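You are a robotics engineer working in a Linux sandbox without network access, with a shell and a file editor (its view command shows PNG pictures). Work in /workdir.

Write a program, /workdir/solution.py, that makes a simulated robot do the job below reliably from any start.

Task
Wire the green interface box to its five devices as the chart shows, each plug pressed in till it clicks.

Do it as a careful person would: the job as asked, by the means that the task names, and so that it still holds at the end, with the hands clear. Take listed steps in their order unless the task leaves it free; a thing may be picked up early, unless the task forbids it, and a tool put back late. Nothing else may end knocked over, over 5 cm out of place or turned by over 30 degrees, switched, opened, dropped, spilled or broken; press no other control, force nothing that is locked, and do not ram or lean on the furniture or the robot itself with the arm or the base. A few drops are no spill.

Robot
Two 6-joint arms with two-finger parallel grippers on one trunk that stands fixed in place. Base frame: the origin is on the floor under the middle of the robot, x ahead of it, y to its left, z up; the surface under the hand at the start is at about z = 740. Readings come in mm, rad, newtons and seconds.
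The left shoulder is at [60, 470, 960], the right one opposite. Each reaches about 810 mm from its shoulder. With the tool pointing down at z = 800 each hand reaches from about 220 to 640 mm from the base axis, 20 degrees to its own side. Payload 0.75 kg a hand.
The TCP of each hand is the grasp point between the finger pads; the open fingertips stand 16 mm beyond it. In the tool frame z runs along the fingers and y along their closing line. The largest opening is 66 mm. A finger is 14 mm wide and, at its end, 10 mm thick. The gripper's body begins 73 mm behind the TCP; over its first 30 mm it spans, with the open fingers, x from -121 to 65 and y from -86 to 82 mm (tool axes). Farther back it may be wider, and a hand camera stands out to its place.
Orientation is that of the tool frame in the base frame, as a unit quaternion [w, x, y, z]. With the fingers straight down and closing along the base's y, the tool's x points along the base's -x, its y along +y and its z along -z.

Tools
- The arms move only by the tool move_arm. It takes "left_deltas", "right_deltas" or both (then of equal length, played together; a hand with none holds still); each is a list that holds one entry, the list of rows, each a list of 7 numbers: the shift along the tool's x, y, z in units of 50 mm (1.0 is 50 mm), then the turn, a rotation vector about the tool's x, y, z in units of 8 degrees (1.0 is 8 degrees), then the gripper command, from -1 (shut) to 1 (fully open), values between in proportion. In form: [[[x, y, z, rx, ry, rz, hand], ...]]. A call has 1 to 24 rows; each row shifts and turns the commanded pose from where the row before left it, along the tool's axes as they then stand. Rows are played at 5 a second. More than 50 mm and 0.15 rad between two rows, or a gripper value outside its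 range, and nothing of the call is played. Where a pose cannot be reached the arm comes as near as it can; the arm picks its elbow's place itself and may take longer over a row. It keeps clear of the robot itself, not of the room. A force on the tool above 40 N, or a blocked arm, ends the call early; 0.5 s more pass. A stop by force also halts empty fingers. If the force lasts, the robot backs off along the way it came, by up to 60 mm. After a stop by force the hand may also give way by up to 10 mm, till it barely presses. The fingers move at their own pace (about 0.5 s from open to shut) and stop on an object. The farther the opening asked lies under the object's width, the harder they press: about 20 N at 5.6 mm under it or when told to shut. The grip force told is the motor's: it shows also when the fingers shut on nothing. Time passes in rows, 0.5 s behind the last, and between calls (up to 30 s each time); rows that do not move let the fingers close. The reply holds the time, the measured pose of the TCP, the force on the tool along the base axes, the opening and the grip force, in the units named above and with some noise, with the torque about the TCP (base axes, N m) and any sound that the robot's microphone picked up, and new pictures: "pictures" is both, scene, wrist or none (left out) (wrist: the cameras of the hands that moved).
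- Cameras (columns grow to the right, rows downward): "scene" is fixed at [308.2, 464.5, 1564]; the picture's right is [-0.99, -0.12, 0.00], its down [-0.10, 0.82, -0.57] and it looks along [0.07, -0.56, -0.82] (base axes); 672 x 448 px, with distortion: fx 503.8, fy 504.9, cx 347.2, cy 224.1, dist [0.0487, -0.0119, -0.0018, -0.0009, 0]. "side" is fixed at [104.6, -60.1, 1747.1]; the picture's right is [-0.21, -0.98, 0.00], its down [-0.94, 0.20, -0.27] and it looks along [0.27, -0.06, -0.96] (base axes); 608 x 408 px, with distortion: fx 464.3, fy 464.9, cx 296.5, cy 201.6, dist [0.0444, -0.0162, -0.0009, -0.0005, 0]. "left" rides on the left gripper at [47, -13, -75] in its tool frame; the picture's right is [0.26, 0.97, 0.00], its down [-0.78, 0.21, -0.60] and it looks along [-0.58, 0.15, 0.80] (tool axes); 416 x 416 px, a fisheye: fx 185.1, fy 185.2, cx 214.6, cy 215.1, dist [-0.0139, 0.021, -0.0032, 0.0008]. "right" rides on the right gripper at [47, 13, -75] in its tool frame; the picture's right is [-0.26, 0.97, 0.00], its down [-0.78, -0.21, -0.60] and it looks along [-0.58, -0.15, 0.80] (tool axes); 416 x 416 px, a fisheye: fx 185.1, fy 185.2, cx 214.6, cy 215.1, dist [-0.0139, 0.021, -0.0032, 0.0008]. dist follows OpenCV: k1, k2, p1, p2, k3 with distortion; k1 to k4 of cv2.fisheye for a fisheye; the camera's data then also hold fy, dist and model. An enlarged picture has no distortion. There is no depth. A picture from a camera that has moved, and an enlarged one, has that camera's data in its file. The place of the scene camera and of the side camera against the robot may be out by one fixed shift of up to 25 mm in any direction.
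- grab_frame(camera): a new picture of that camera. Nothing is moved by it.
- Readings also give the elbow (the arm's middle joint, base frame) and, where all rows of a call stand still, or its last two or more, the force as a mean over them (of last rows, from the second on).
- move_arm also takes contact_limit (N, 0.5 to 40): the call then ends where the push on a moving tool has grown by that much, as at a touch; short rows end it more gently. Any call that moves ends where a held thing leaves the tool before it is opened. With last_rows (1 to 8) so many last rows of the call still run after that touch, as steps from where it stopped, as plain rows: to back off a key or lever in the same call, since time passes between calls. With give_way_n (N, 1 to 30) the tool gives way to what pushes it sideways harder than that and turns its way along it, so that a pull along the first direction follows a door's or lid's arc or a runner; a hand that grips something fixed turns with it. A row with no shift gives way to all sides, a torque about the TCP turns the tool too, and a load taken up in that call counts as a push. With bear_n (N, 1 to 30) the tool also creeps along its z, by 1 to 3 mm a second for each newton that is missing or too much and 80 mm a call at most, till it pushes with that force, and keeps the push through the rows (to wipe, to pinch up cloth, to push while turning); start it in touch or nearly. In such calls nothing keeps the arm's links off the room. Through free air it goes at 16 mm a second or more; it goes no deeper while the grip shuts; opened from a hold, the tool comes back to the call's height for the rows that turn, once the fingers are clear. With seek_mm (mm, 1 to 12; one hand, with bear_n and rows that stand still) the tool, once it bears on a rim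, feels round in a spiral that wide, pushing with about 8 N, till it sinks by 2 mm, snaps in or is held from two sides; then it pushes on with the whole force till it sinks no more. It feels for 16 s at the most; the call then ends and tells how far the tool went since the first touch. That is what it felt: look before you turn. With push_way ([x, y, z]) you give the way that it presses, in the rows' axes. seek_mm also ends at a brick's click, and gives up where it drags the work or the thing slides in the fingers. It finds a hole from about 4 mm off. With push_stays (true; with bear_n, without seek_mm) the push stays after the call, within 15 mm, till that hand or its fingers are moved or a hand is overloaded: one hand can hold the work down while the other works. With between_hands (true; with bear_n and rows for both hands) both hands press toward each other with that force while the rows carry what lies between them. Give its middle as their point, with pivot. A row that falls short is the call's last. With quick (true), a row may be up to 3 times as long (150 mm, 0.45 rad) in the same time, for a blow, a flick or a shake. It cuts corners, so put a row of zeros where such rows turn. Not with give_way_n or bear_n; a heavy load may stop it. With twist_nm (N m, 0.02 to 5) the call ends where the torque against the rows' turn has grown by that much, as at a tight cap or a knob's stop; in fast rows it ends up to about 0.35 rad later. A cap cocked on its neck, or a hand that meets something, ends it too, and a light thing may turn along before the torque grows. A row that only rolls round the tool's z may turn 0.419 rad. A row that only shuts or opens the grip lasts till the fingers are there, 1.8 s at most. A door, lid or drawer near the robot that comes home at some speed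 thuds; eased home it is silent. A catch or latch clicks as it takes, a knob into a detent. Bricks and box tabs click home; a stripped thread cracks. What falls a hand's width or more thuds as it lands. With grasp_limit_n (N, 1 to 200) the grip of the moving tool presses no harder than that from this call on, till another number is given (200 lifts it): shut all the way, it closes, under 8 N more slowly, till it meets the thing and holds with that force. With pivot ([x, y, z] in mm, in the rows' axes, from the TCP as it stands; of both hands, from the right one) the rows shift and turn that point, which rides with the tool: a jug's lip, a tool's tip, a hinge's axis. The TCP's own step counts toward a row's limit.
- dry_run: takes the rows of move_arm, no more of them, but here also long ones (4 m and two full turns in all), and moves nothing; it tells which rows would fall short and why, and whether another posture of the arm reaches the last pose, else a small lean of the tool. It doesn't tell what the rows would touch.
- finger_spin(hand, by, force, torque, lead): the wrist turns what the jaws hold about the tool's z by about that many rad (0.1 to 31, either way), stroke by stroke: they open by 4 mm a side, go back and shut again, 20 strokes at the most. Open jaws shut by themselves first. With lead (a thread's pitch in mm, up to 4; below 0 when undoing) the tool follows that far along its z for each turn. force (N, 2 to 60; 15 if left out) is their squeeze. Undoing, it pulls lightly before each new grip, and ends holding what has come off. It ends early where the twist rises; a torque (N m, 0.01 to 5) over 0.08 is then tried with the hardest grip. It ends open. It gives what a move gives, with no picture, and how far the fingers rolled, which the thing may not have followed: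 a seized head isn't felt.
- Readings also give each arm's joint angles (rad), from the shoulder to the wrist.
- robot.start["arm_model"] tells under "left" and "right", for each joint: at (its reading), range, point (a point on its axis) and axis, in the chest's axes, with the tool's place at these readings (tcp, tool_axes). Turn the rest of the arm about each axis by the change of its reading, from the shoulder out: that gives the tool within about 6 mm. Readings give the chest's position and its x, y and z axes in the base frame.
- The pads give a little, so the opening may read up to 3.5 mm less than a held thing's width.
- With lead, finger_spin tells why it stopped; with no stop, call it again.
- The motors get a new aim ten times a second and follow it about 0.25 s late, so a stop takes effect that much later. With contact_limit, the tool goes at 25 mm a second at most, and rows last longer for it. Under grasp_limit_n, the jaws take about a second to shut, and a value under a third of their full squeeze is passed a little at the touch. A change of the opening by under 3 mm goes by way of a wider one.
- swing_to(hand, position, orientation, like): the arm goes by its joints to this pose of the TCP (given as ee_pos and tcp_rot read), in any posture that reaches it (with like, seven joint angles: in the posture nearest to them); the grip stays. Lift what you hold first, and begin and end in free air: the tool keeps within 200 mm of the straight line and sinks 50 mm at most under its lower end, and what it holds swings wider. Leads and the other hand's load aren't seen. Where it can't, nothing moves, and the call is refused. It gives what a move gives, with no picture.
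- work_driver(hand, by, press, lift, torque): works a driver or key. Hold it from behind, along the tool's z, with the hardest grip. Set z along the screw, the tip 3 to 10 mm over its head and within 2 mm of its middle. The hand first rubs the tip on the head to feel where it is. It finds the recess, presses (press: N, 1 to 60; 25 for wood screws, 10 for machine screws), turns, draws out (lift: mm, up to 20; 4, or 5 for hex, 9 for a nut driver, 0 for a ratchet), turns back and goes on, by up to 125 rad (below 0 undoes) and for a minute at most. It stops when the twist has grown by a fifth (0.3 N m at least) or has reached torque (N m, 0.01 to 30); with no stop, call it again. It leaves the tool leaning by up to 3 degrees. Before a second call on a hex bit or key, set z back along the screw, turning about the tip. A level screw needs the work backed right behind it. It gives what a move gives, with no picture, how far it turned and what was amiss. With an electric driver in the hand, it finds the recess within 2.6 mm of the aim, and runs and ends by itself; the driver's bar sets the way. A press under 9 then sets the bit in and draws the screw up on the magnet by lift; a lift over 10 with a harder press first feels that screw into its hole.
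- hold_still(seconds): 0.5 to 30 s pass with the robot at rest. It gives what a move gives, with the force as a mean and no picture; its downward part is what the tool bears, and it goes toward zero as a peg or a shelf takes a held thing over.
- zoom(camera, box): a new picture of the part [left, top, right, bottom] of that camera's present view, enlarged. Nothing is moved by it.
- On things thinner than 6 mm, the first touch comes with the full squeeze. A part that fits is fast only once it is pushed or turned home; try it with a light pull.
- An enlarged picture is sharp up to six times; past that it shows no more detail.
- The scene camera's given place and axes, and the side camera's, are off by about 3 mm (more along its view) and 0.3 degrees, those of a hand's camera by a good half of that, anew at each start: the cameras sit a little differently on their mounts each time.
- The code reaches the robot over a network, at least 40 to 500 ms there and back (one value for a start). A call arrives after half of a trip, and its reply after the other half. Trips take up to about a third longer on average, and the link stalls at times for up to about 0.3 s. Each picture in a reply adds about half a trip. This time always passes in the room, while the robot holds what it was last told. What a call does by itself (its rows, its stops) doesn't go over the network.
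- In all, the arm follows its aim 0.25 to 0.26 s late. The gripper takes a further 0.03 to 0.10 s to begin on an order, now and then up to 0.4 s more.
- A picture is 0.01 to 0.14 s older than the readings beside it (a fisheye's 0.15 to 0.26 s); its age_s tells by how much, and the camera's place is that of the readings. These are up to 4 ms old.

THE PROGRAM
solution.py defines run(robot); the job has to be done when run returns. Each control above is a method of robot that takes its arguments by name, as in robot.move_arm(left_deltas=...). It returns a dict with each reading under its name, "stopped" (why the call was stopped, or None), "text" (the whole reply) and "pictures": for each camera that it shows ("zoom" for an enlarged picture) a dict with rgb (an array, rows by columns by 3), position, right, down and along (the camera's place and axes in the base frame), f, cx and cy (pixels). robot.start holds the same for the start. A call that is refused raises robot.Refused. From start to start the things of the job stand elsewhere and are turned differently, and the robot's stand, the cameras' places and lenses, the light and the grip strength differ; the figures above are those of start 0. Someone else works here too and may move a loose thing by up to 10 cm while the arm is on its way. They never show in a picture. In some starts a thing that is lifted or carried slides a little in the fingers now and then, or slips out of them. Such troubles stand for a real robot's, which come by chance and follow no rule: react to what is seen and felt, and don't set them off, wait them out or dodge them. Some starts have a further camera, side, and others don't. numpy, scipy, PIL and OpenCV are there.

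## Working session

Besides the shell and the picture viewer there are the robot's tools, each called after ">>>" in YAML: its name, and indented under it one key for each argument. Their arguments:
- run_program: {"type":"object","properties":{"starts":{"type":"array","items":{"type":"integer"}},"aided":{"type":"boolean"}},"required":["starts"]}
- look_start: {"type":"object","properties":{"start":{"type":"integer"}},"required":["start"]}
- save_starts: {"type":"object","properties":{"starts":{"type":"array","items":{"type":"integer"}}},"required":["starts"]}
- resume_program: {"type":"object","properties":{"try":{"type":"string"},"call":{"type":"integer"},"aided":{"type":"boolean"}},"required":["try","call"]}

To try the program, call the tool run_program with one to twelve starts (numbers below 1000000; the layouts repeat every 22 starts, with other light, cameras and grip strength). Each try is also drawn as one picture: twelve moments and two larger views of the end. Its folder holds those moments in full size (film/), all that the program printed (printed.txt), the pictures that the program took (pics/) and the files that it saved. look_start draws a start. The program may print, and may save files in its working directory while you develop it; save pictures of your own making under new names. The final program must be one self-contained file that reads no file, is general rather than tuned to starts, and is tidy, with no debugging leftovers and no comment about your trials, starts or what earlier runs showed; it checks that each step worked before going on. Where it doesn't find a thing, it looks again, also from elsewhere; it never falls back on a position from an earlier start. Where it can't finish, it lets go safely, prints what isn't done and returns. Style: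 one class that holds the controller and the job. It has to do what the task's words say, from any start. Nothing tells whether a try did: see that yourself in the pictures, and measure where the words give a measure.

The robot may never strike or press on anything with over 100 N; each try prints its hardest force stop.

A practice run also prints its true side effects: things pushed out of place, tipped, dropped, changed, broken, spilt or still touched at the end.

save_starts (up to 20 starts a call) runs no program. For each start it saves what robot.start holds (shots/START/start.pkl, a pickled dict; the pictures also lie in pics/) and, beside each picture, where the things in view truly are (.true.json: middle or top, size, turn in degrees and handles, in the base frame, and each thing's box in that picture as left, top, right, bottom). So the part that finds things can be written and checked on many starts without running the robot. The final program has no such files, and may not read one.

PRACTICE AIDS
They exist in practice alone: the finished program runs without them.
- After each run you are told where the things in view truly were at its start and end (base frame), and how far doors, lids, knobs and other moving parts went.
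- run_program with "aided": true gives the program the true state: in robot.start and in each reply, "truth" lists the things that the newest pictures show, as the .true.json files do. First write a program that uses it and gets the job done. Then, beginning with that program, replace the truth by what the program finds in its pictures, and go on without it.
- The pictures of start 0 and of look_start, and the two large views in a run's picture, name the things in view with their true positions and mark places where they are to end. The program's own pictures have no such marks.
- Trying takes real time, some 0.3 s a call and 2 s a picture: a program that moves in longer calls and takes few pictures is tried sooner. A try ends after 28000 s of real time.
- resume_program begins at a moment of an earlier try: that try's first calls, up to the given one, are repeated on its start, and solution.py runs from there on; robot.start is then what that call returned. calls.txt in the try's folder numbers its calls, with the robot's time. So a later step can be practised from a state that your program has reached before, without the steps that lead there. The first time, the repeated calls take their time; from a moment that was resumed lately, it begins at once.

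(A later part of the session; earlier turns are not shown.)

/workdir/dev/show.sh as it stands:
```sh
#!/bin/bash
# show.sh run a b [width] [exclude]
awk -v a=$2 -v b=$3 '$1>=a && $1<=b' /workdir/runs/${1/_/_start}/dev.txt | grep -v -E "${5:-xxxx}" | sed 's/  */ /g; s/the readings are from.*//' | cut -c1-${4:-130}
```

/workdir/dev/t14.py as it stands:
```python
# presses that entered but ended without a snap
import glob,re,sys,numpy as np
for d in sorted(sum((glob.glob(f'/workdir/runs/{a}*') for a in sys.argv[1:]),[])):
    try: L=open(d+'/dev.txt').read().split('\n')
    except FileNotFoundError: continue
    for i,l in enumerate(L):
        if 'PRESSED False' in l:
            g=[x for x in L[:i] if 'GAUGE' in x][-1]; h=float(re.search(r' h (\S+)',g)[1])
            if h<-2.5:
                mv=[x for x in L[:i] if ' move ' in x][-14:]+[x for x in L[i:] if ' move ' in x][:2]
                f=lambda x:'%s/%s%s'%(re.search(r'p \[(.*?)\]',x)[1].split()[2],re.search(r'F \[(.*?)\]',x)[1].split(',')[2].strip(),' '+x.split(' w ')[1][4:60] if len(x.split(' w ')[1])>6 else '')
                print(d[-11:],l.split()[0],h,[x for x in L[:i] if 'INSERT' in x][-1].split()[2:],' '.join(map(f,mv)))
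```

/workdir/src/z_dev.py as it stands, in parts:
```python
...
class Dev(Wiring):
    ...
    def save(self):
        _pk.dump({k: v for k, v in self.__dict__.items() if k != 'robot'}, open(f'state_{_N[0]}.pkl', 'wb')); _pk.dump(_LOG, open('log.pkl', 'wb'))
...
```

```bash
cd /workdir/dev; python3 s.py 028 | cut -c1-420; python3 arch.py 028 | tail -15
```

```text
== 028_start110
31 blue l(452,149,90)t21l-8 h31,26,22 r(452,-427,-90) h29,28,28 >wire+ >p3+
143 red l(428,240,90) h29,28,29 r(387,-338,-98) h28,33,29 >p1+ >crash+
254 green l(349,253,90) h28,27,28 w13.0 r(352,-326,-90) h28,28,28 >flow+ >p5+
360 yellow l(376,152,90) h29,28,29 r(374,-426,-90) h28,28,29 >gas+ >p2+
478 black l(336,134,90)t-27 h31,-2,-27 r(301,-440,-90) h28,29,29 >warningxx+ LAY
612 black r(347,-98,135)t21 h31,26,23 >p4+
672 check
== 028_start111
31 yel6 bla3 blue l(439,327,90) h28,26,28 r(448,-250,-90) h27,26,28 >wirex+ >p3x+
219 yel8 bla3 red r(424,-158,-90)t21 h31,23,22 l(388,417,90) h29,27,28 >crash+ >p1+
368 yel8 bla3 green r(270,-266,-90) h29,27,28 l(350,300,90) h28,26,29 >p5+ >flow+
517 yellow l(331,250,98) h30,27,28 r(356,-326,-90) h28,27,29 >gas+ >p2+
635 black l(294,393,98) h30,27,29 r(325,-183,-90) h28,27,30 >p4+ >warning+
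751 check
== 028_start112
31 yellow l(422,74,90)l-8s-34 h31,26,26 r(432,-507,-90) h27,25,29 >gas+ >p2+
157 blue l(451,150,90)t21l-8 h30,22,22 r(454,-429,-90) h27,24,28 >wire+ >p3+
269 red l(376,166,90) h30,24,28 r(409,-413,-83) h26,24,28 >p1x+ >crash+
406 green r(266,-403,-90) h28,26,29 l(283,177,90) h30,24,27 >p5+ >flow+
516 black l(330,178,90)t-27 h30,-6,-28 r(342,-399,-90) h26,25,30 >warningxxx+ LAY
662 black r(316,-95,135) h29,27,30 >p4+
725 check
== 028_start113
31 blue l(451,243,90) h29,27,29 r(448,-331,-90) h31,29,29 >wire+ >p3+
142 yellow l(364,190,90) h29,26,28 r(390,-384,-90) h30,28,29 >gas+ >p2+
255 red l(392,269,90) h30,26,28 r(408,-306,-90) h30,28,29 >p1+ >crash+
366 green r(259,-350,-90)l-8 h30,31,29 w13.0 l(284,222,90) h28,31,30 >p5+ >flow+
474 black l(302,302,90)t0 h33,10,2 r(312,-273,-90) h30,28,29 >warning+ LAY
571 black r(317,-6,135) h29,28,29 >p4+
631 check
== 028_start114
31 blue l(451,215,90)t21 h31,25,23 r(448,-361,-90) h29,28,28 >wire+ >p3+
167 red l(404,290,90) h30,29,29 r(386,-286,-90) h29,28,28 >p1+ >crash+
296 green l(271,251,90)l8 h30,32,29 r(301,-322,-83) h26,27,28 >flow+ >p5+
433 black l(358,338,90) h30,29,29 r(338,-237,-90) h28,28,30 >p4+ >warning+
560 yellow l(362,127,90)t21 h32,29,23 r(364,-450,-90) h28,28,29 >gas+ >p2+
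672 check
== 028_start115
31 red3 yel5 blu16 green l(211,61,90)l8s50 !fingers do not have green by its body
117 red4 yel4 blu13 green l(212,69,105)l8s34 h25,28,28 r(236,-505,-90)s-34 h25,24,28 >flow+ >p5x+
299 red3 yel7 blu13 black l(385,276,82)t-9 h33,6,-8 r(292,-292,-98) h28,27,29 >warning+ LAY
442 blu13 black r(352,-29,112)t21 h32,24,24 >p4x+
551 blu13 yellow l(306,60,98)t21l-8s-17 h31,27,23 r(364,-517,-83) h28,27,27 >gas+ >p2+
694 blu13 red r(357,-326,-120)t21s17 h31,26,20 l(305,214,112) h29,28,29 >crash+ >p1+
841 blue l(394,136,90)t21l-8 h31,27,23 r(398,-441,-83)l8 h27,30,28 >wire+ >p3+
955 check
== 028_start116
31 blue l(448,248,90) h28,30,29 r(450,-328,-90) h29,28,29 >wire+ >p3+
144 red l(406,302,90) h29,29,29 r(418,-274,-90) h29,29,29 >p1+ >crash+
249 green r(271,-300,-90)l-8 h30,31,29 l(270,276,90)l8 h28,33,30 >p5+ >flow+
353 yellow l(370,253,90) h28,30,29 r(372,-325,-90) h29,28,29 >gasxx+ >p2+
497 black l(344,328,90) h28,28,29 r(350,-250,-90) h28,28,30 >p4x+ >warning+
628 check
== 028_start119
31 red12 yel3 blue l(403,147,90)t21 h30,22,22 r(403,-428,-90) h29,28,28 >wire+ >p3+
167 red13 yel3 green l(214,167,90)s50 h12,17,26 r(247,-409,-83)l-8 h30,30,28 !sits badly in left hand LAY LAY
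273 red12 yel3 green l(223,180,112)s17 h26,25,28 r(249,-388,-98)l-8 h30,31,29 >flow+ >p5+
409 red13 yel3 black l(301,227,98)t-9 h35,4,-8 r(338,-344,-105) h31,31,28 >warning+ LAY
525 black r(278,-44,112) h29,28,28 >p4+
587 yellow l(363,145,75) h28,25,28 r(330,-428,-90) h28,28,29 >gas+ >p2+
709 red l(360,80,90)t21l-8s-17 h30,24,21 r(376,-497,-83) h31,28,29 >p1+ >crash+
827 check
== 028_start120
31 red8 yel3 green l(265,307,90) h29,31,28 r(307,-262,-83) h28,28,28 >flow+ >p5+
165 red8 yel3 blue l(451,244,90)l-8s-17 h35,34,25 r(450,-328,-90) h29,26,26 >wire+ >p3+
311 yel3 bla57 red r(418,-187,-90)t21 h32,30,23 l(425,378,75) h30,32,27 >crash+ >p1+
456 yel3 black l(398,339,90) h30,32,28 r(336,-226,-105) h30,33,29 >p4+ >warning+
570 yellow l(346,188,90) h29,33,29 r(379,-382,-90) h29,30,29 w13.0 >gas+ >p2+
682 check
== 028_start121
36 blue l(450,230,90) h28,26,28 r(446,-346,-90) h31,30,29 >wire+ >p3+
145 yellow l(380,176,90) h28,26,28 r(379,-400,-90) h30,29,28 >gas+ >p2+
264 red l(418,264,90) h28,26,28 r(403,-313,-90) h30,30,28 >p1+ >crash+
372 green l(264,113,90) h30,26,27 r(311,-460,-83) h30,29,28 >flow+ >p5+
485 black l(328,273,90)t-9 h30,4,-8 r(312,-302,-90) h31,30,29 >warning+ LAY
582 black r(346,-32,128) h30,29,29 >p4+
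643 check
== 028_start128
31 bla9 blue l(452,307,90) h31,26,28 r(456,-266,-90) h28,26,28 >wire+ >p3x+
179 bla8 green l(289,224,90) h27,22,29 r(295,-347,-90) h28,26,28 >flow+ >p5+
309 bla8 red l(396,306,90) h31,17,21 r(421,-264,-90) h29,27,28 >p1+ >crash+
439 black l(415,378,82) h31,24,29 r(336,-188,-98) h28,28,29 >p4x+ >warning+
600 yellow l(382,178,90) h29,22,28 r(372,-396,-90) h28,26,28 >gas+ >p2x+
737 check
== 028_start131
31 red7 yel9 black l(397,298,82) h30,27,29 r(344,-270,-90) h28,24,28 >p4x+ >warning+
182 red8 yel12 green l(302,349,90) h29,26,28 r(284,-223,-90) h27,24,28 >flow+ >p5+
303 red8 yel11 blue r(440,-424,-90)s17 h29,23,26 l(381,143,105)t21 h30,28,24 >p3+ >wire+
450 yellow l(394,193,90) h30,27,28 r(390,-380,-90) h28,24,28 >gas+ >p2+
561 red l(443,328,82) h30,26,28 r(397,-242,-90) h28,24,28 >p1+ >crash+
680 check
tart110 
tart111 
tart112 
tart113 
tart114 
tart115 
tart116 
tart119 
tart120 
tart121 
tart128 
tart131 
```

View /workdir/runs/028_start131/film.png

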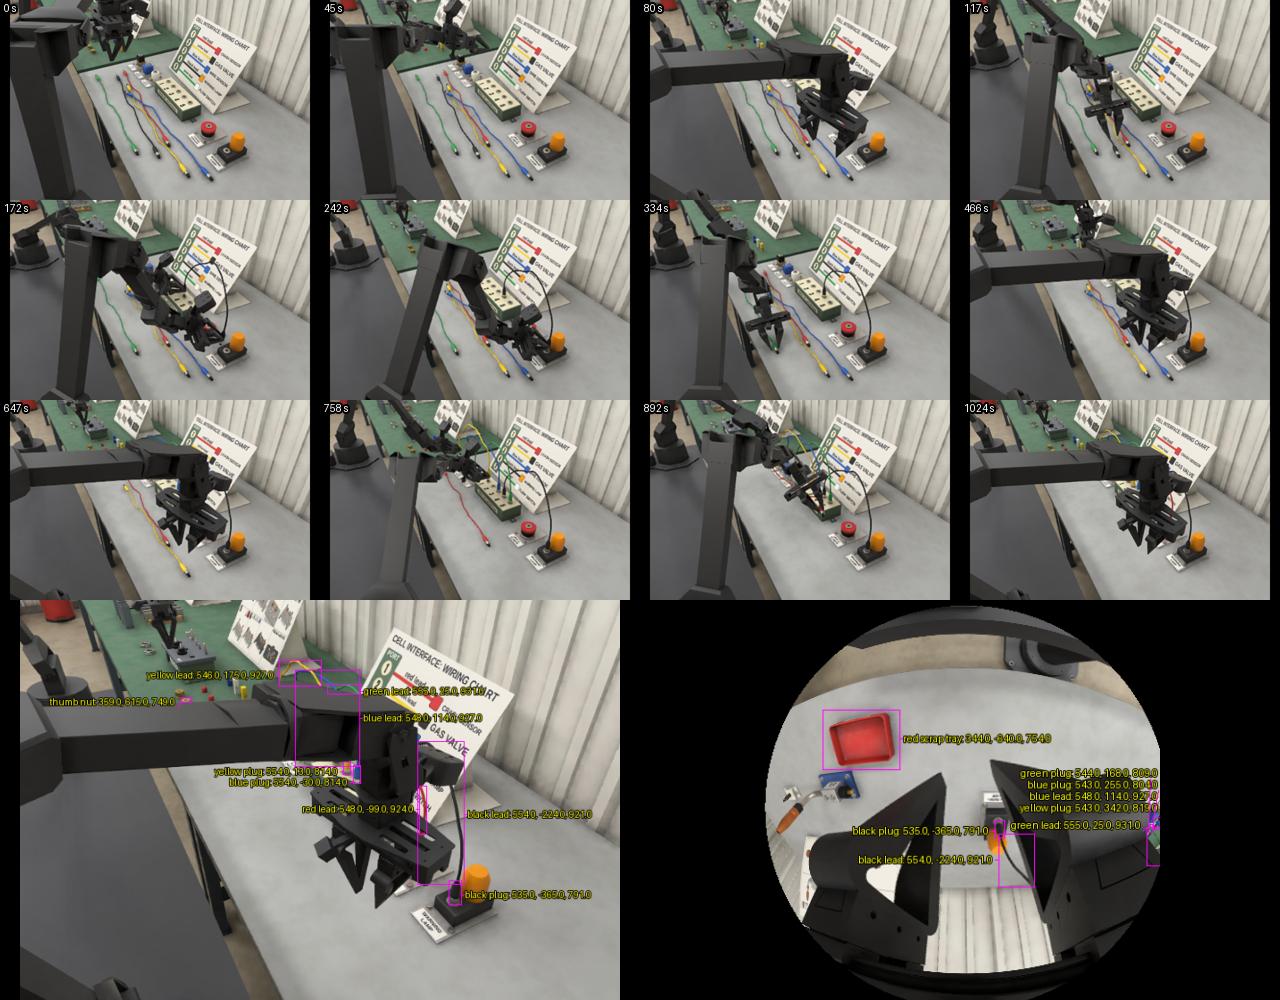

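```bash
cd /workdir; tail -12 runs/028_start131/dev.txt | cut -c1-140; ls runs/028_start131/pics | tail -6; python3 - <<'EOF'
from PIL import Image
import glob
f=sorted(glob.glob('/workdir/runs/028_start131/pics/*.png'))[-10:]
im=Image.new('RGB',(5*240,2*240))
for i,p in enumerate(f): im.paste(Image.open(p).resize((240,240)),(240*(i%5),240*(i//5)))
im.save('/workdir/out/check131.png')
import random
random.seed(5); print([22*random.randrange(1000,45000)+l for l in (7,8,12,13,14,15,16,17,19,20,5,9)])
EOF
```

```text
688 swin r p [ 451.4  -34.4 1007.2] F [-6, -10, -1] w 27.9
690     fit_plug #194 q0.82 at [560.2  59.2 786. ] d[ 2.8  2.7 -3. ] turn 2.6 pitch -87
691     fit_plug #195 q0.72 at [560.3  15.  784.5] d[ 3.   2.7 -4.5] turn 1.1 pitch -89
692     fit_plug #196 q0.73 at [558.7 -29.8 786.3] d[ 2.4  2.1 -2.7] turn 1.0 pitch -89
693     fit_plug #197 q0.70 at [557.3 -74.2 787.4] d[ 1.   0.9 -1.6] turn 1.8 pitch -88
694     fit_plug #198 q0.72 at [ 558.9 -119.1  785.2] d[ 2.5  0.2 -3.8] turn 1.2 pitch -89
695 swin r p [ 436.5 -311.  1011.1] F [6, 6, 0] w 27.9
697     fit_plug #199 q0.72 at [ 545.8 -255.8  779.4] d[ 1.8  1.6 -1.6] turn 1.1 pitch -89
698     fit_plug #200 q0.66 at [ 542.2 -367.9  757.5] d[ 7.3 -0.1 -9.5] turn 0.3 pitch -90
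699 move r p [ 435.7 -312.5 1009.9] F [-4, -3, -1] w 27.9
700 move r p [ 435.8 -312.4 1010.1] F [-4, -4, -1] w 27.9
701 swin r p [ 318.  -440.1  988.8] F [2, 2, -5] w 27.9
750_zoom.json
750_zoom.png
753_zoom.json
753_zoom.png
754_zoom.json
754_zoom.png
[920091, 390288, 538924, 962095, 786206, 63815, 693346, 381079, 957701, 96776, 248143, 185227]
```

View /workdir/out/check131.png

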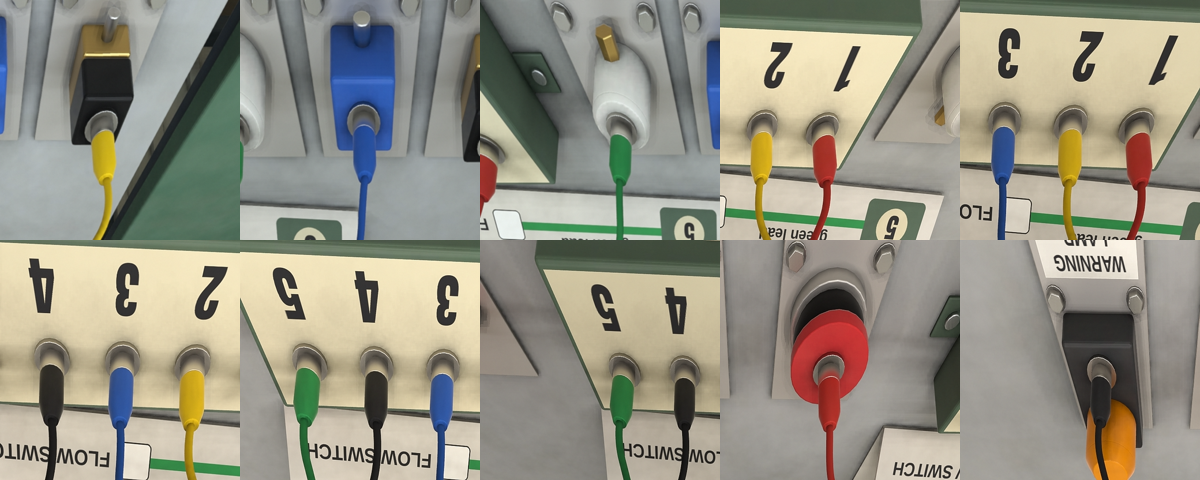

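>>> run_program:
  starts: [920091,390288,538924,962095,786206,63815,693346,381079,957701,96776,248143,185227]

```text
start 920091: the program ran to its end; ended at 1052 s after 788 calls; force stops 0; side effects: none; picture: runs/029_start920091/film.png
truly, at the start (base frame, mm): yellow lead middle [354.0, 60.0, 743.0]; yellow plug middle [332.0, 318.0, 747.0], turned 165.0 degrees; yellow plug middle [381.0, -199.0, 747.0], turned 4.0 degrees; blue lead middle [439.0, -99.0, 743.0]; blue plug middle [450.0, 161.0, 747.0], turned -2.0 degrees; blue plug middle [419.0, -357.0, 747.0], turned -10.0 degrees; green lead middle [270.0, 5.0, 743.0]; green plug middle [272.0, 265.0, 747.0], turned 179.0 degrees; green plug middle [269.0, -254.0, 747.0], turned 1.0 degrees; red lead middle [402.0, -55.0, 744.0]; red plug middle [366.0, 199.0, 747.0], turned -158.0 degrees; red plug middle [379.0, -311.0, 747.0], turned -12.0 degrees; black lead middle [372.0, 84.0, 745.0]; black plug middle [404.0, 341.0, 747.0], turned 180.0 degrees; black plug middle [322.0, -170.0, 747.0], turned -9.0 degrees
truly, at the end (base frame, mm): yellow lead middle [546.0, 175.0, 927.0]; yellow plug middle [543.0, 342.0, 819.0], turned 3.0 degrees; yellow plug middle [554.0, 14.0, 814.0], turned 176.0 degrees; blue lead middle [559.0, 115.0, 928.0]; blue plug middle [543.0, 255.0, 804.0], turned 14.0 degrees; blue plug middle [554.0, -30.0, 814.0], turned -173.0 degrees; green lead middle [560.0, 26.0, 930.0]; green plug middle [543.0, 168.0, 809.0], turned 9.0 degrees; green plug middle [554.0, -118.0, 814.0], turned 172.0 degrees; red lead middle [559.0, -100.0, 923.0]; red plug middle [554.0, 58.0, 814.0], turned -18.0 degrees; red plug middle [544.0, -255.0, 805.0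], turned -173.0 degrees; black lead middle [550.0, -222.0, 921.0]; black plug middle [554.0, -74.0, 814.0], turned 82.0 degrees; black plug middle [535.0, -365.0, 791.0], turned 168.0 degrees; thumb nut middle [359.0, 615.0, 749.0], turned -90.0 degrees
10 plugged; setbacks 0 real 1858s

start 390288: the program ran to its end; ended at 1267 s after 786 calls; force stops 0; side effects: none; picture: runs/029_start390288/film.png
truly, at the start (base frame, mm): yellow lead middle [373.0, -73.0, 751.0]; yellow plug middle [352.0, 182.0, 747.0], turned -9.0 degrees; yellow plug middle [437.0, -324.0, 747.0], turned -165.0 degrees; blue lead middle [444.0, 24.0, 743.0]; blue plug middle [443.0, 284.0, 747.0], turned 2.0 degrees; blue plug middle [446.0, -235.0, 747.0], turned 2.0 degrees; green lead middle [275.0, 30.0, 743.0]; green plug middle [278.0, 290.0, 747.0], turned 179.0 degrees; green plug middle [272.0, -229.0, 747.0], turned 1.0 degrees; red lead middle [390.0, 29.0, 743.0]; red plug middle [384.0, 288.0, 747.0], turned -177.0 degrees; red plug middle [386.0, -231.0, 747.0], turned 1.0 degrees; black lead middle [341.0, -6.0, 743.0]; black plug middle [339.0, 254.0, 747.0], turned 180.0 degrees; black plug middle [345.0, -265.0, 747.0], turned 1.0 degrees
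truly, at the end (base frame, mm): yellow lead middle [549.0, 225.0, 923.0]; yellow plug middle [543.0, 392.0, 819.0], turned 117.0 degrees; yellow plug middle [554.0, 64.0, 814.0], turned 94.0 degrees; blue lead middle [562.0, 167.0, 927.0]; blue plug middle [544.0, 306.0, 804.0], turned 9.0 degrees; blue plug middle [553.0, 20.0, 814.0], turned -152.0 degrees; green lead middle [560.0, 76.0, 930.0]; green plug middle [544.0, 218.0, 809.0], turned -4.0 degrees; green plug middle [553.0, -68.0, 814.0], turned -171.0 degrees; red lead middle [549.0, -43.0, 922.0]; red plug middle [554.0, 108.0, 814.0], turned 1.0 degrees; red plug middle [543.0, -205.0, 805.0], turned 175.0 degrees; black lead middle [543.0, -175.0, 913.0]; black plug middle [554.0, -23.0, 814.0], turned 94.0 degrees; black plug middle [534.0, -315.0, 791.0], turned 46.0 degrees; red scrap tray middle [344.0, -590.0, 754.0], turned -90.0 degrees
10 plugged; setbacks 1 real 2032s

start 538924: the program ran to its end; ended at 977 s after 645 calls; force stops 0; side effects: none; picture: runs/029_start538924/film.png
truly, at the start (base frame, mm): yellow lead middle [393.0, -104.0, 743.0]; yellow plug middle [379.0, 155.0, 747.0], turned -177.0 degrees; yellow plug middle [409.0, -364.0, 747.0], turned 4.0 degrees; blue lead middle [452.0, -59.0, 743.0]; blue plug middle [454.0, 200.0, 747.0], turned 1.0 degrees; blue plug middle [451.0, -319.0, 747.0], turned 2.0 degrees; green lead middle [292.0, 23.0, 743.0]; green plug middle [297.0, 283.0, 747.0], turned 179.0 degrees; green plug middle [288.0, -236.0, 747.0], turned 1.0 degrees; red lead middle [426.0, 37.0, 743.0]; red plug middle [437.0, 296.0, 747.0], turned 176.0 degrees; red plug middle [416.0, -222.0, 747.0], turned -2.0 degrees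; black lead middle [338.0, -33.0, 743.0]; black plug middle [344.0, 226.0, 747.0], turned 179.0 degrees; black plug middle [335.0, -293.0, 747.0], turned -1.0 degrees
truly, at the end (base frame, mm): yellow lead middle [563.0, 177.0, 926.0]; yellow plug middle [543.0, 342.0, 819.0], turned 20.0 degrees; yellow plug middle [554.0, 14.0, 814.0], turned -172.0 degrees; blue lead middle [553.0, 115.0, 928.0]; blue plug middle [543.0, 255.0, 804.0], turned 18.0 degrees; blue plug middle [554.0, -30.0, 814.0], turned -178.0 degrees; green lead middle [549.0, 26.0, 931.0]; green plug middle [544.0, 168.0, 810.0], turned 5.0 degrees; green plug middle [553.0, -118.0, 814.0], turned 173.0 degrees; red lead middle [582.0, -115.0, 904.0]; red plug middle [553.0, 58.0, 814.0], turned -1.0 degrees; red plug middle [545.0, -256.0, 805.0], turned 158.0 degrees; black lead middle [550.0, -224.0, 921.0]; black plug middle [554.0, -74.0, 814.0], turned -31.0 degrees; black plug middle [535.0, -365.0, 791.0], turned 167.0 degrees; thumb nut middle [359.0, 615.0, 749.0], turned -90.0 degrees
10 plugged; setbacks 0 real 1643s

start 962095: the program ran to its end; ended at 956 s after 645 calls; force stops 0; side effects: none; picture: runs/029_start962095/film.png
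truly, at the start (base frame, mm): yellow lead middle [368.0, -10.0, 743.0]; yellow plug middle [370.0, 250.0, 747.0], turned 179.0 degrees; yellow plug middle [368.0, -269.0, 747.0], turned 1.0 degrees; blue lead middle [452.0, -59.0, 743.0]; blue plug middle [449.0, 201.0, 747.0], turned 2.0 degrees; blue plug middle [455.0, -318.0, 747.0], turned 2.0 degrees; green lead middle [291.0, 48.0, 743.0]; green plug middle [289.0, 307.0, 747.0], turned -179.0 degrees; green plug middle [259.0, -207.0, 747.0], turned -16.0 degrees; red lead middle [411.0, -46.0, 743.0]; red plug middle [402.0, 213.0, 747.0], turned -180.0 degrees; red plug middle [421.0, -306.0, 747.0], turned 2.0 degrees; black lead middle [318.0, -88.0, 743.0]; black plug middle [318.0, 172.0, 747.0], turned -180.0 degrees; black plug middle [318.0, -348.0, 747.0], turned -2.0 degrees
truly, at the end (base frame, mm): yellow lead middle [549.0, 176.0, 928.0]; yellow plug middle [544.0, 342.0, 819.0], turned 7.0 degrees; yellow plug middle [554.0, 14.0, 814.0], turned -178.0 degrees; blue lead middle [558.0, 115.0, 927.0]; blue plug middle [543.0, 255.0, 804.0], turned 7.0 degrees; blue plug middle [554.0, -30.0, 814.0], turned -169.0 degrees; green lead middle [551.0, 26.0, 931.0]; green plug middle [543.0, 168.0, 809.0], turned -13.0 degrees; green plug middle [554.0, -118.0, 814.0], turned 180.0 degrees; red lead middle [557.0, -100.0, 923.0]; red plug middle [554.0, 58.0, 814.0], turned -12.0 degrees; red plug middle [544.0, -255.0, 805.0], turned -173.0 degrees; black lead middle [544.0, -222.0, 921.0]; black plug middle [553.0, -73.0, 814.0], turned -30.0 degrees; black plug middle [534.0, -365.0, 791.0], turned 175.0 degrees; thumb nut middle [359.0, 615.0, 749.0], turned -90.0 degrees
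10 plugged; setbacks 0 real 1608s

start 786206: the program ran to its end; ended at 960 s after 692 calls; force stops 0; side effects: none; picture: runs/029_start786206/film.png
truly, at the start (base frame, mm): yellow lead middle [365.0, 24.0, 743.0]; yellow plug middle [367.0, 284.0, 747.0], turned 179.0 degrees; yellow plug middle [365.0, -235.0, 747.0], turned 2.0 degrees; blue lead middle [419.0, -39.0, 748.0]; blue plug middle [296.0, 175.0, 753.0], turned 48.0 degrees; blue plug middle [444.0, -292.0, 747.0], turned 178.0 degrees; green lead middle [282.0, -6.0, 744.0]; green plug middle [293.0, 253.0, 747.0], turned 179.0 degrees; green plug middle [301.0, -262.0, 747.0], turned 15.0 degrees; red lead middle [433.0, 107.0, 743.0]; red plug middle [445.0, 365.0, 747.0], turned 180.0 degrees; red plug middle [423.0, -151.0, 747.0], turned 5.0 degrees; black lead middle [325.0, 82.0, 744.0]; black plug middle [311.0, 340.0, 747.0], turned -180.0 degrees; black plug middle [320.0, -176.0, 747.0], turned -6.0 degrees; wiring chart middle [721.0, 94.0, 873.0], turned -90.0 degrees
truly, at the end (base frame, mm): yellow lead middle [544.0, 227.0, 927.0]; yellow plug middle [543.0, 392.0, 819.0], turned 27.0 degrees; yellow plug middle [553.0, 64.0, 814.0], turned -160.0 degrees; blue lead middle [552.0, 164.0, 927.0]; blue plug middle [543.0, 305.0, 804.0], turned 118.0 degrees; blue plug middle [553.0, 20.0, 814.0], turned 95.0 degrees; green lead middle [542.0, 75.0, 931.0]; green plug middle [544.0, 218.0, 809.0], turned -7.0 degrees; green plug middle [553.0, -68.0, 814.0], turned -157.0 degrees; red lead middle [550.0, -50.0, 924.0]; red plug middle [553.0, 108.0, 814.0], turned -9.0 degrees; red plug middle [543.0, -205.0, 805.0], turned 173.0 degrees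; black lead middle [543.0, -172.0, 921.0]; black plug middle [554.0, -23.0, 814.0], turned -16.0 degrees; black plug middle [534.0, -315.0, 791.0], turned 178.0 degrees; red scrap tray middle [344.0, -590.0, 754.0], turned -90.0 degrees
10 plugged; setbacks 0 real 1651s

start 63815: the program ran to its end; ended at 1317 s after 793 calls; force stops 0; side effects: none; picture: runs/029_start63815/film.png
truly, at the start (base frame, mm): yellow lead middle [364.0, 1.0, 743.0]; yellow plug middle [359.0, 261.0, 747.0], turned -179.0 degrees; yellow plug middle [370.0, -258.0, 747.0], turned 3.0 degrees; blue lead middle [444.0, -66.0, 743.0]; blue plug middle [441.0, 194.0, 747.0], turned 2.0 degrees; blue plug middle [448.0, -325.0, 747.0], turned 2.0 degrees; green lead middle [325.0, -193.0, 743.0]; green plug middle [261.0, 57.0, 747.0], turned 8.0 degrees; green plug middle [379.0, -444.0, 747.0], turned 9.0 degrees; red lead middle [397.0, -74.0, 743.0]; red plug middle [391.0, 185.0, 747.0], turned 10.0 degrees; red plug middle [404.0, -334.0, 747.0], turned 2.0 degrees; black lead middle [303.0, -37.0, 745.0]; black plug middle [267.0, 217.0, 747.0], turned -160.0 degrees; black plug middle [309.0, -295.0, 747.0], turned 5.0 degrees; wiring chart middle [769.0, -201.0, 873.0], turned -88.0 degrees
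truly, at the end (base frame, mm): yellow lead middle [548.0, 125.0, 927.0]; yellow plug middle [543.0, 292.0, 819.0], turned 0.0 degrees; yellow plug middle [554.0, -37.0, 814.0], turned 180.0 degrees; blue lead middle [561.0, 64.0, 927.0]; blue plug middle [543.0, 205.0, 804.0], turned -1.0 degrees; blue plug middle [554.0, -80.0, 814.0], turned -177.0 degrees; green lead middle [547.0, -24.0, 931.0]; green plug middle [544.0, 118.0, 809.0], turned 3.0 degrees; green plug middle [553.0, -168.0, 814.0], turned -178.0 degrees; red lead middle [562.0, -150.0, 922.0]; red plug middle [553.0, 8.0, 814.0], turned -19.0 degrees; red plug middle [543.0, -305.0, 805.0], turned 176.0 degrees; black lead middle [557.0, -260.0, 918.0]; black plug middle [553.0, -124.0, 814.0], turned 96.0 degrees; black plug middle [534.0, -415.0, 791.0], turned 169.0 degrees; thumb nut middle [359.0, 565.0, 749.0], turned -90.0 degrees
10 plugged; setbacks 2 real 2039s

start 693346: the program ran to its end; ended at 1140 s after 687 calls; force stops 0; side effects: none; picture: runs/029_start693346/film.png
truly, at the start (base frame, mm): yellow lead middle [367.0, -8.0, 743.0]; yellow plug middle [366.0, 252.0, 747.0], turned 180.0 degrees; yellow plug middle [368.0, -268.0, 747.0], turned 2.0 degrees; blue lead middle [450.0, 30.0, 743.0]; blue plug middle [449.0, 290.0, 747.0], turned 2.0 degrees; blue plug middle [450.0, -229.0, 747.0], turned 2.0 degrees; green lead middle [287.0, -127.0, 743.0]; green plug middle [292.0, 133.0, 747.0], turned 179.0 degrees; green plug middle [282.0, -386.0, 747.0], turned 7.0 degrees; red lead middle [413.0, -4.0, 743.0]; red plug middle [416.0, 256.0, 747.0], turned 178.0 degrees; red plug middle [411.0, -263.0, 747.0], turned 0.0 degrees;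 black lead middle [316.0, 81.0, 743.0]; black plug middle [298.0, 340.0, 747.0], turned -176.0 degrees; black plug middle [336.0, -178.0, 747.0], turned 4.0 degrees
truly, at the end (base frame, mm): yellow lead middle [546.0, 175.0, 927.0]; yellow plug middle [543.0, 342.0, 819.0], turned 25.0 degrees; yellow plug middle [554.0, 14.0, 814.0], turned -164.0 degrees; blue lead middle [555.0, 116.0, 928.0]; blue plug middle [543.0, 255.0, 804.0], turned 16.0 degrees; blue plug middle [554.0, -30.0, 814.0], turned -161.0 degrees; green lead middle [549.0, 26.0, 931.0]; green plug middle [543.0, 168.0, 809.0], turned 5.0 degrees; green plug middle [553.0, -118.0, 814.0], turned 168.0 degrees; red lead middle [557.0, -99.0, 923.0]; red plug middle [553.0, 58.0, 814.0], turned -5.0 degrees; red plug middle [544.0, -255.0, 805.0], turned 173.0 degrees; black lead middle [549.0, -219.0, 921.0]; black plug middle [554.0, -74.0, 814.0], turned 77.0 degrees; black plug middle [534.0, -365.0, 791.0], turned 146.0 degrees; thumb nut middle [359.0, 615.0, 749.0], turned -90.0 degrees
10 plugged; setbacks 0 real 1849s

start 381079: the program ran to its end; ended at 1031 s after 642 calls; force stops 0; side effects: none; picture: runs/029_start381079/film.png
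truly, at the start (base frame, mm): yellow lead middle [394.0, -128.0, 743.0]; yellow plug middle [376.0, 131.0, 747.0], turned -175.0 degrees; yellow plug middle [416.0, -387.0, 747.0], turned 7.0 degrees; blue lead middle [447.0, -7.0, 743.0]; blue plug middle [444.0, 252.0, 747.0], turned 2.0 degrees; blue plug middle [449.0, -267.0, 747.0], turned 3.0 degrees; green lead middle [303.0, 56.0, 743.0]; green plug middle [329.0, 314.0, 747.0], turned 175.0 degrees; green plug middle [275.0, -203.0, 747.0], turned 5.0 degrees; red lead middle [410.0, 31.0, 743.0]; red plug middle [404.0, 290.0, 747.0], turned 179.0 degrees; red plug middle [425.0, -228.0, 747.0], turned 6.0 degrees; black lead middle [304.0, 68.0, 744.0]; black plug middle [276.0, 325.0, 747.0], turned -175.0 degrees; black plug middle [336.0, -188.0, 747.0], turned 7.0 degrees
truly, at the end (base frame, mm): yellow lead middle [553.0, 176.0, 927.0]; yellow plug middle [543.0, 342.0, 819.0], turned 22.0 degrees; yellow plug middle [554.0, 14.0, 814.0], turned -172.0 degrees; blue lead middle [543.0, 113.0, 927.0]; blue plug middle [543.0, 255.0, 804.0], turned 19.0 degrees; blue plug middle [554.0, -30.0, 814.0], turned 173.0 degrees; green lead middle [552.0, 26.0, 931.0]; green plug middle [543.0, 168.0, 809.0], turned 6.0 degrees; green plug middle [554.0, -118.0, 814.0], turned 174.0 degrees; red lead middle [548.0, -100.0, 923.0]; red plug middle [554.0, 58.0, 814.0], turned -5.0 degrees; red plug middle [543.0, -255.0, 805.0], turned 174.0 degrees; black lead middle [555.0, -225.0, 921.0]; black plug middle [554.0, -74.0, 814.0], turned -30.0 degrees; black plug middle [535.0, -365.0, 791.0], turned 171.0 degrees; thumb nut middle [359.0, 615.0, 749.0], turned -90.0 degrees
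10 plugged; setbacks 0 real 1670s

start 957701: the program ran to its end; ended at 1010 s after 718 calls; force stops 0; side effects: none; picture: runs/029_start957701/film.png
truly, at the start (base frame, mm): yellow lead middle [367.0, 76.0, 743.0]; yellow plug middle [370.0, 336.0, 747.0], turned 179.0 degrees; yellow plug middle [366.0, -183.0, 747.0], turned 1.0 degrees; blue lead middle [444.0, 30.0, 744.0]; blue plug middle [442.0, 290.0, 747.0], turned -178.0 degrees; blue plug middle [445.0, -229.0, 747.0], turned 1.0 degrees; green lead middle [272.0, 112.0, 743.0]; green plug middle [283.0, 372.0, 747.0], turned 177.0 degrees; green plug middle [262.0, -147.0, 747.0], turned -1.0 degrees; red lead middle [427.0, 168.0, 743.0]; red plug middle [429.0, 428.0, 747.0], turned 5.0 degrees; red plug middle [424.0, -91.0, 747.0], turned 0.0 degrees; black lead middle [328.0, 13.0, 743.0]; black plug middle [334.0, 272.0, 747.0], turned 179.0 degrees; black plug middle [325.0, -247.0, 747.0], turned -1.0 degrees
truly, at the end (base frame, mm): yellow lead middle [559.0, 267.0, 923.0]; yellow plug middle [543.0, 443.0, 819.0], turned -22.0 degrees; yellow plug middle [553.0, 115.0, 814.0], turned 142.0 degrees; blue lead middle [559.0, 218.0, 927.0]; blue plug middle [543.0, 355.0, 804.0], turned 14.0 degrees; blue plug middle [554.0, 70.0, 814.0], turned -144.0 degrees; green lead middle [568.0, 127.0, 928.0]; green plug middle [543.0, 268.0, 810.0], turned 5.0 degrees; green plug middle [553.0, -18.0, 814.0], turned -162.0 degrees; red lead middle [563.0, -1.0, 922.0]; red plug middle [554.0, 158.0, 814.0], turned 2.0 degrees; red plug middle [544.0, -155.0, 805.0], turned -170.0 degrees; black lead middle [559.0, -125.0, 920.0]; black plug middle [554.0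, 26.0, 814.0], turned -22.0 degrees; black plug middle [534.0, -265.0, 791.0], turned -178.0 degrees; red scrap tray middle [344.0, -540.0, 754.0], turned -90.0 degrees
10 plugged; setbacks 0 real 1776s

start 96776: the program ran to its end; ended at 896 s after 647 calls; force stops 0; side effects: none; picture: runs/029_start96776/film.png
truly, at the start (base frame, mm): yellow lead middle [350.0, -94.0, 743.0]; yellow plug middle [364.0, 165.0, 747.0], turned 176.0 degrees; yellow plug middle [336.0, -353.0, 747.0], turned -2.0 degrees; blue lead middle [447.0, -40.0, 743.0]; blue plug middle [447.0, 220.0, 747.0], turned 2.0 degrees; blue plug middle [447.0, -300.0, 747.0], turned 2.0 degrees; green lead middle [282.0, 50.0, 743.0]; green plug middle [290.0, 309.0, 747.0], turned 178.0 degrees; green plug middle [275.0, -210.0, 747.0], turned 0.0 degrees; red lead middle [397.0, 43.0, 743.0]; red plug middle [388.0, 303.0, 747.0], turned 176.0 degrees; red plug middle [406.0, -216.0, 747.0], turned 2.0 degrees; black lead middle [336.0, -10.0, 743.0]; black plug middle [353.0, 249.0, 747.0], turned 177.0 degrees; black plug middle [322.0, -270.0, 747.0], turned -3.0 degrees; wiring chart middle [737.0, 68.0, 873.0], turned -86.0 degrees
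truly, at the end (base frame, mm): yellow lead middle [544.0, 175.0, 927.0]; yellow plug middle [543.0, 342.0, 819.0], turned 5.0 degrees; yellow plug middle [554.0, 14.0, 814.0], turned -176.0 degrees; blue lead middle [557.0, 115.0, 928.0]; blue plug middle [544.0, 255.0, 804.0], turned 1.0 degrees; blue plug middle [553.0, -30.0, 814.0], turned -156.0 degrees; green lead middle [553.0, 24.0, 931.0]; green plug middle [544.0, 168.0, 809.0], turned -9.0 degrees; green plug middle [553.0, -118.0, 814.0], turned 172.0 degrees; red lead middle [555.0, -100.0, 924.0]; red plug middle [553.0, 58.0, 814.0], turned -13.0 degrees; red plug middle [544.0, -255.0, 805.0], turned -179.0 degrees; black lead middle [542.0, -223.0, 922.0]; black plug middle [553.0, -73.0, 814.0], turned -34.0 degrees; black plug middle [535.0, -365.0, 791.0], turned 169.0 degrees; thumb nut middle [359.0, 615.0, 749.0], turned -90.0 degrees
10 plugged; setbacks 0 real 1592s

start 248143: the program ran to its end; ended at 1605 s after 994 calls; force stops 0; side effects: none; picture: runs/029_start248143/film.png
truly, at the start (base frame, mm): yellow lead middle [331.0, -224.0, 744.0]; yellow plug middle [308.0, 34.0, 747.0], turned -175.0 degrees; yellow plug middle [359.0, -482.0, 747.0], turned 6.0 degrees; blue lead middle [394.0, -152.0, 743.0]; blue plug middle [393.0, 108.0, 747.0], turned -179.0 degrees; blue plug middle [393.0, -412.0, 747.0], turned 0.0 degrees; green lead middle [223.0, -223.0, 743.0]; green plug middle [211.0, 36.0, 747.0], turned -178.0 degrees; green plug middle [235.0, -482.0, 747.0], turned 4.0 degrees; red lead middle [391.0, -57.0, 745.0]; red plug middle [314.0, 184.0, 747.0], turned 20.0 degrees; red plug middle [370.0, -300.0, 747.0], turned 152.0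 degrees; black lead middle [325.0, -6.0, 746.0]; black plug middle [379.0, 247.0, 747.0], turned 175.0 degrees; black plug middle [281.0, -259.0, 747.0], turned -1.0 degrees; wiring chart middle [739.0, -70.0, 873.0], turned -97.0 degrees
truly, at the end (base frame, mm): yellow lead middle [503.0, 75.0, 927.0]; yellow plug middle [493.0, 242.0, 819.0], turned -8.0 degrees; yellow plug middle [504.0, -86.0, 814.0], turned -176.0 degrees; blue lead middle [496.0, 15.0, 928.0]; blue plug middle [493.0, 155.0, 804.0], turned -7.0 degrees; blue plug middle [503.0, -130.0, 814.0], turned -168.0 degrees; green lead middle [512.0, -82.0, 930.0]; green plug middle [493.0, 68.0, 809.0], turned -10.0 degrees; green plug middle [503.0, -218.0, 814.0], turned 171.0 degrees; red lead middle [501.0, -200.0, 923.0]; red plug middle [504.0, -42.0, 814.0], turned -2.0 degrees; red plug middle [493.0, -355.0, 805.0], turned 148.0 degrees; black lead middle [508.0, -317.0, 920.0]; black plug middle [503.0, -174.0, 814.0], turned 31.0 degrees; black plug middle [485.0, -465.0, 791.0], turned -171.0 degrees; thumb nut middle [309.0, 515.0, 749.0], turned -90.0 degrees
10 plugged; setbacks 1 real 2303s

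start 185227: the program ran to its end; ended at 1155 s after 731 calls; force stops 0; side effects: none; picture: runs/029_start185227/film.png
truly, at the start (base frame, mm): yellow lead middle [321.0, -137.0, 743.0]; yellow plug middle [350.0, 118.0, 747.0], turned 156.0 degrees; yellow plug middle [319.0, -397.0, 747.0], turned 173.0 degrees; blue lead middle [397.0, -140.0, 743.0]; blue plug middle [397.0, 120.0, 747.0], turned 2.0 degrees; blue plug middle [397.0, -400.0, 747.0], turned 2.0 degrees; green lead middle [222.0, -121.0, 743.0]; green plug middle [208.0, 138.0, 747.0], turned -177.0 degrees; green plug middle [236.0, -380.0, 747.0], turned 5.0 degrees; red lead middle [355.0, -206.0, 744.0]; red plug middle [350.0, 54.0, 748.0], turned -176.0 degrees; red plug middle [365.0, -466.0, 748.0], turned 2.0 degrees; black lead middle [327.0, -59.0, 746.0]; black plug middle [298.0, 199.0, 748.0], turned -177.0 degrees; black plug middle [339.0, -315.0, 748.0], turned -14.0 degrees; wiring chart middle [696.0, -88.0, 873.0], turned -83.0 degrees
truly, at the end (base frame, mm): yellow lead middle [501.0, 77.0, 927.0]; yellow plug middle [493.0, 242.0, 819.0], turned -5.0 degrees; yellow plug middle [503.0, -86.0, 814.0], turned 179.0 degrees; blue lead middle [511.0, 15.0, 928.0]; blue plug middle [494.0, 155.0, 804.0], turned 12.0 degrees; blue plug middle [503.0, -130.0, 814.0], turned 180.0 degrees; green lead middle [511.0, -82.0, 931.0]; green plug middle [494.0, 68.0, 809.0], turned 6.0 degrees; green plug middle [503.0, -218.0, 814.0], turned -173.0 degrees; red lead middle [495.0, -199.0, 923.0]; red plug middle [504.0, -42.0, 814.0], turned -10.0 degrees; red plug middle [493.0, -355.0, 805.0], turned 143.0 degrees; black lead middle [512.0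, -311.0, 916.0]; black plug middle [504.0, -174.0, 814.0], turned 8.0 degrees; black plug middle [484.0, -465.0, 791.0], turned -129.0 degrees; thumb nut middle [309.0, 515.0, 749.0], turned -90.0 degrees
10 plugged; setbacks 0 real 1942s
```

```bash
cd /workdir/dev; python3 s.py 029 | grep -E "^==|!|xx|NOTE" | cut -c1-300; python3 arch.py 029 | tail -15; grep -h -E "NOTE|SETBACK" ../runs/029*/dev.txt | cut -c1-160; python3 t14.py 028 029
```

```text
== 029_start185227
== 029_start248143
31 red4 yel5 blu9 green l(211,61,90)l8s50 h10,20,28 r(238,-512,-83)l-8s-34 h31,31,28 !sits badly in left hand LAY LAY
== 029_start381079
== 029_start390288
== 029_start538924
== 029_start63815
487 black r(475,44,90)s-50 !something bars way to black plug
526 black r(475,44,90)l-8s-50 h16,22,29 !sits badly in right hand LAY
== 029_start693346
480 black l(300,371,98)t0 h32,13,3 r(340,-203,-90) h28,30,29 >warningxx+ LAY
== 029_start786206
== 029_start920091
317 yel5 bla14 red l(365,222,112) h29,34,29 r(381,-342,-105) h28,26,29 >p1+ >crashxx+
== 029_start957701
== 029_start962095
== 029_start96776
t185227 
t248143 
t381079 536sl:18gre@1.0x-22 553ml:24gre@0.0x-22
t390288 
t538924 281sr:16red@0.8x-121 285sr:19red@0.0x-22 287sr:2red@0.95x-22 325ml:13yel@0.9x-22 326ml:19yel@0.0x-22
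rt63815 
t693346 
t786206 
t920091 
t957701 420sr:7red@0.95x-22 422mr:7red@0.3x-22 465mr:20bla@0.0x0
t962095 
rt96776 
132 SETBACK the plug sits badly in the left hand
520 SETBACK something bars the way to the black plug
572 SETBACK the plug sits badly in the right hand
```

```bash
cd /workdir/dev; python3 s.py 029 | grep -A12 -E "63815|390288|538924" | grep -v check | cut -c1-220 | head -40; ./show.sh 029_63815 385 490 150 "miss|fit_|find_sock|GAUGE" | grep -v -E "move . p .* F" | head -50
```

```text
== 029_start390288
31 red13 bla28 blue l(454,310,90) h28,27,29 r(456,-266,-90) h31,31,28 >wire+ >p3+
171 red13 bla18 green r(283,-257,-90) h30,31,29 l(290,316,90) h28,27,29 >p5+ >flow+
306 red12 bla27 yellow l(368,207,75) h30,26,30 w14.7 r(453,-355,-75) h30,30,29 >gas+ >p2+
445 red5 black r(357,-8,-120)t-9 h40,8,-8 LAY
524 red8 black l(441,277,120)l-8s-34 h30,28,27 r(354,-246,-90) h31,31,29 >p4+ >warning+
660 red l(396,316,90) h27,27,30 r(396,-257,-90) h31,30,28 >p1+ >crash+
== 029_start538924
31 yellow l(390,181,90) h30,27,28 r(414,-397,-90) h29,26,27 >gas+ >p2+
149 red r(422,-254,-90)t21 h31,24,23 l(448,325,90) h29,27,29 >crash+ >p1+
265 blue r(457,-352,-90)s-17 h22,24,30 l(464,228,90)t21 h29,26,22 >p3+ >wire+
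389 black l(354,252,90) h30,27,28 r(342,-324,-90) h29,27,30 >p4+ >warning+
504 green l(307,310,90) h29,26,28 r(295,-267,-90) h29,28,29 >flow+ >p5x+
== 029_start63815
31 gre7 blue l(445,218,90) h28,27,29 r(448,-356,-90) h28,25,28 >wire+ >p3+
151 gre6 red l(396,209,90) h28,27,29 r(404,-364,-90) h28,26,29 >p1+ >crash+
276 gre8 yellow l(364,286,90) h29,27,28 r(370,-289,-90) h28,30,29 >gas+ >p2+
389 gre8 black l(263,241,112)t-9l8 h33,8,-8 r(314,-324,-83) h30,26,29 >warning+ LAY
487 black r(475,44,90)s-50 !something bars way to black plug
526 black r(475,44,90)l-8s-50 h16,22,29 !sits badly in right hand LAY
588 black r(475,42,90)l-8s-17 h29,28,28 >p4+
660 green l(262,78,98)t21 h30,24,23 r(383,-480,-83) h28,25,29 >flow+ >p5+
== 029_start693346
31 blue r(457,-256,-90)t21 h31,25,22 l(456,318,90) h29,31,28 >p3x+ >wire+
155 red l(422,284,90) h30,29,29 r(418,-290,-90) h27,28,29 >p1+ >crash+
388 swin r p [ 322.1 -439.6 992.3] F [7, 2, 1] w 27.7
389 SEATED port 2 bias [array([ 1.5, -0.1, -0. ])]
389 CONNECT t=629
390 swin l p [368.2 210.8 956.8] F [-6, 6, -2] w 26.5
392 find_plugs #112 bla87(263,241,112) bla20(220,388,180) bla17(277,50,-52) bla15(262,76,-30) gre69(262,78,98)
393 swin l p [323.2 439.6 993.2] F [7, -2, 2] w 26.5
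395 swin r p [ 367.2 -317.7 958.6] F [-6, -4, -2] w 27.7
397 find_plugs #113 bla70(314,-324,-83) bla19(539,-266,82) bla18(545,-357,-75) gre83(383,-480,-83)
398 swin r p [ 344.1 -140.3 958.9] F [-6, -7, -1] w 27.7
401 swin r p [ 344.7 -139.9 959.2] F [-5, -6, -1] w 27.7
403 HIDDEN gre8
403 LEAD black
403 PICK left black [263.1 240.6] 112 cost 2.5 [ 0.7 0.1 2.2 0.3 0.8 -0.7]
404 swin r p [ 321.8 -439.8 992.6] F [8, 1, 1] w 27.7
406 swin l p [283.9 236. 864.1] F [2, -1, 4] w 26.5
408 find_plugs #116 bla83(261,238,112) bla38(290,182,60) bla16(274,207,-75) bla15(233,155,-75)
410 STYLE t-9l8s0
419 SANK 2.7
422 PICKED [32.7 -0.8 7.7] -7.5 w 13.9
422 PICK right black [ 314.2 -324.4] -83 cost 0.0 [ 0.9 0.4 1.9 -0.3 1.3 -0.6]
423 swin r p [ 299.6 -242.3 850.5] F [-4, -6, 2] w 27.7
425 find_plugs #121 bla83(313,-325,-90) bla24(309,-262,-158) bla20(314,-275,-22)
427 STYLE t27l0s0
436 SANK 0.3
439 PICKED [29.5 1.2 26.1] 29.0 w 13.6
443 INSERT right -24 warning lamp
467 PRESSED True
472 swin r p [ 317.4 -440.4 987.4] F [1, 1, -3] w 27.5
473 SEATED warning lamp bias [array([ 0.7, -0.6, -0. ])]
474 LAY left black {}
482 SANK 5.5
486 swin l p [322.1 438.8 992.5] F [7, -1, 3] w 27.3
487 CONNECT t=805
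488 swin l p [368.4 210.8 957.5] F [-8, 7, -2] w 27.3
490 find_plugs #135 bla19(291,365,-38) bla17(514,225,-90) bla17(277,50,-52) gre73(262,78,98)
```

```bash
cd /workdir/dev; ./show.sh 029_538924 270 292 130 "miss|fit_|GAUGE"; ./show.sh 029_957701 414 424 130 "miss|fit_|GAUGE"
```

```text
271 swin r p [ 373.4 -269. 958. ] F [-7, -6, -2] w 27.4
273 find_plugs #74 blu90(457,-352,-90) bla80(342,-323,-90) bla20(455,-347,-158) bla19(551,-307,-75) bla15(545,-218,82) gre78(295,-
274 swin r p [ 322.9 -440.4 994.2] F [7, 1, 2] w 27.4
276 swin l p [375.2 89.1 955.6] F [-7, 9, -2] w 27.4
278 find_plugs #75 blu93(464,228,90) blu33(523,218,-120) bla94(354,254,90) bla29(574,46,-15) bla20(535,345,-158) bla17(562,115,52)
278 LEAD blue
278 PICK right blue [ 457. -351.9] -90 cost 1.1 [ 0.5 0.6 1.3 -0.2 1.4 -0.7]
279 swin l p [321.9 439.6 993.1] F [7, -3, 3] w 27.4
281 swin r p [ 464.3 -282. 852.4] F [-11, -7, 1] w 27.4
283 find_plugs #76 blu86(459,-352,-90)
285 swin r p [ 397.1 -282. 970.5] F [10, 7, 0] w 27.4
287 swin r p [ 467.7 -268.2 849.4] F [-11, -8, 1] w 27.4
289 move r p [ 467.6 -288.9 808.2] F [3, 5, 2] w 34.5
289 STYLE t27l0s-17
291 move r p [ 466.8 -298.6 785.6] F [3, 4, 10] w 34.5
414 swin r p [ 435.6 -177.5 850.3] F [-9, -8, 0] w 27.5
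416 find_plugs #110 blu87(459,-251,-90)
418 swin r p [ 336.2 -178.2 898. ] F [7, 7, -2] w 27.5
420 swin r p [ 467.7 -166.6 850. ] F [-15, -13, 0] w 27.5
422 move r p [ 462.5 -189.4 805.9] F [15, 13, -4] w 34.4
422 STYLE t27l0s-17
424 move r p [ 460.6 -205.5 779.9] F [11, 11, -4] w 34.4
```

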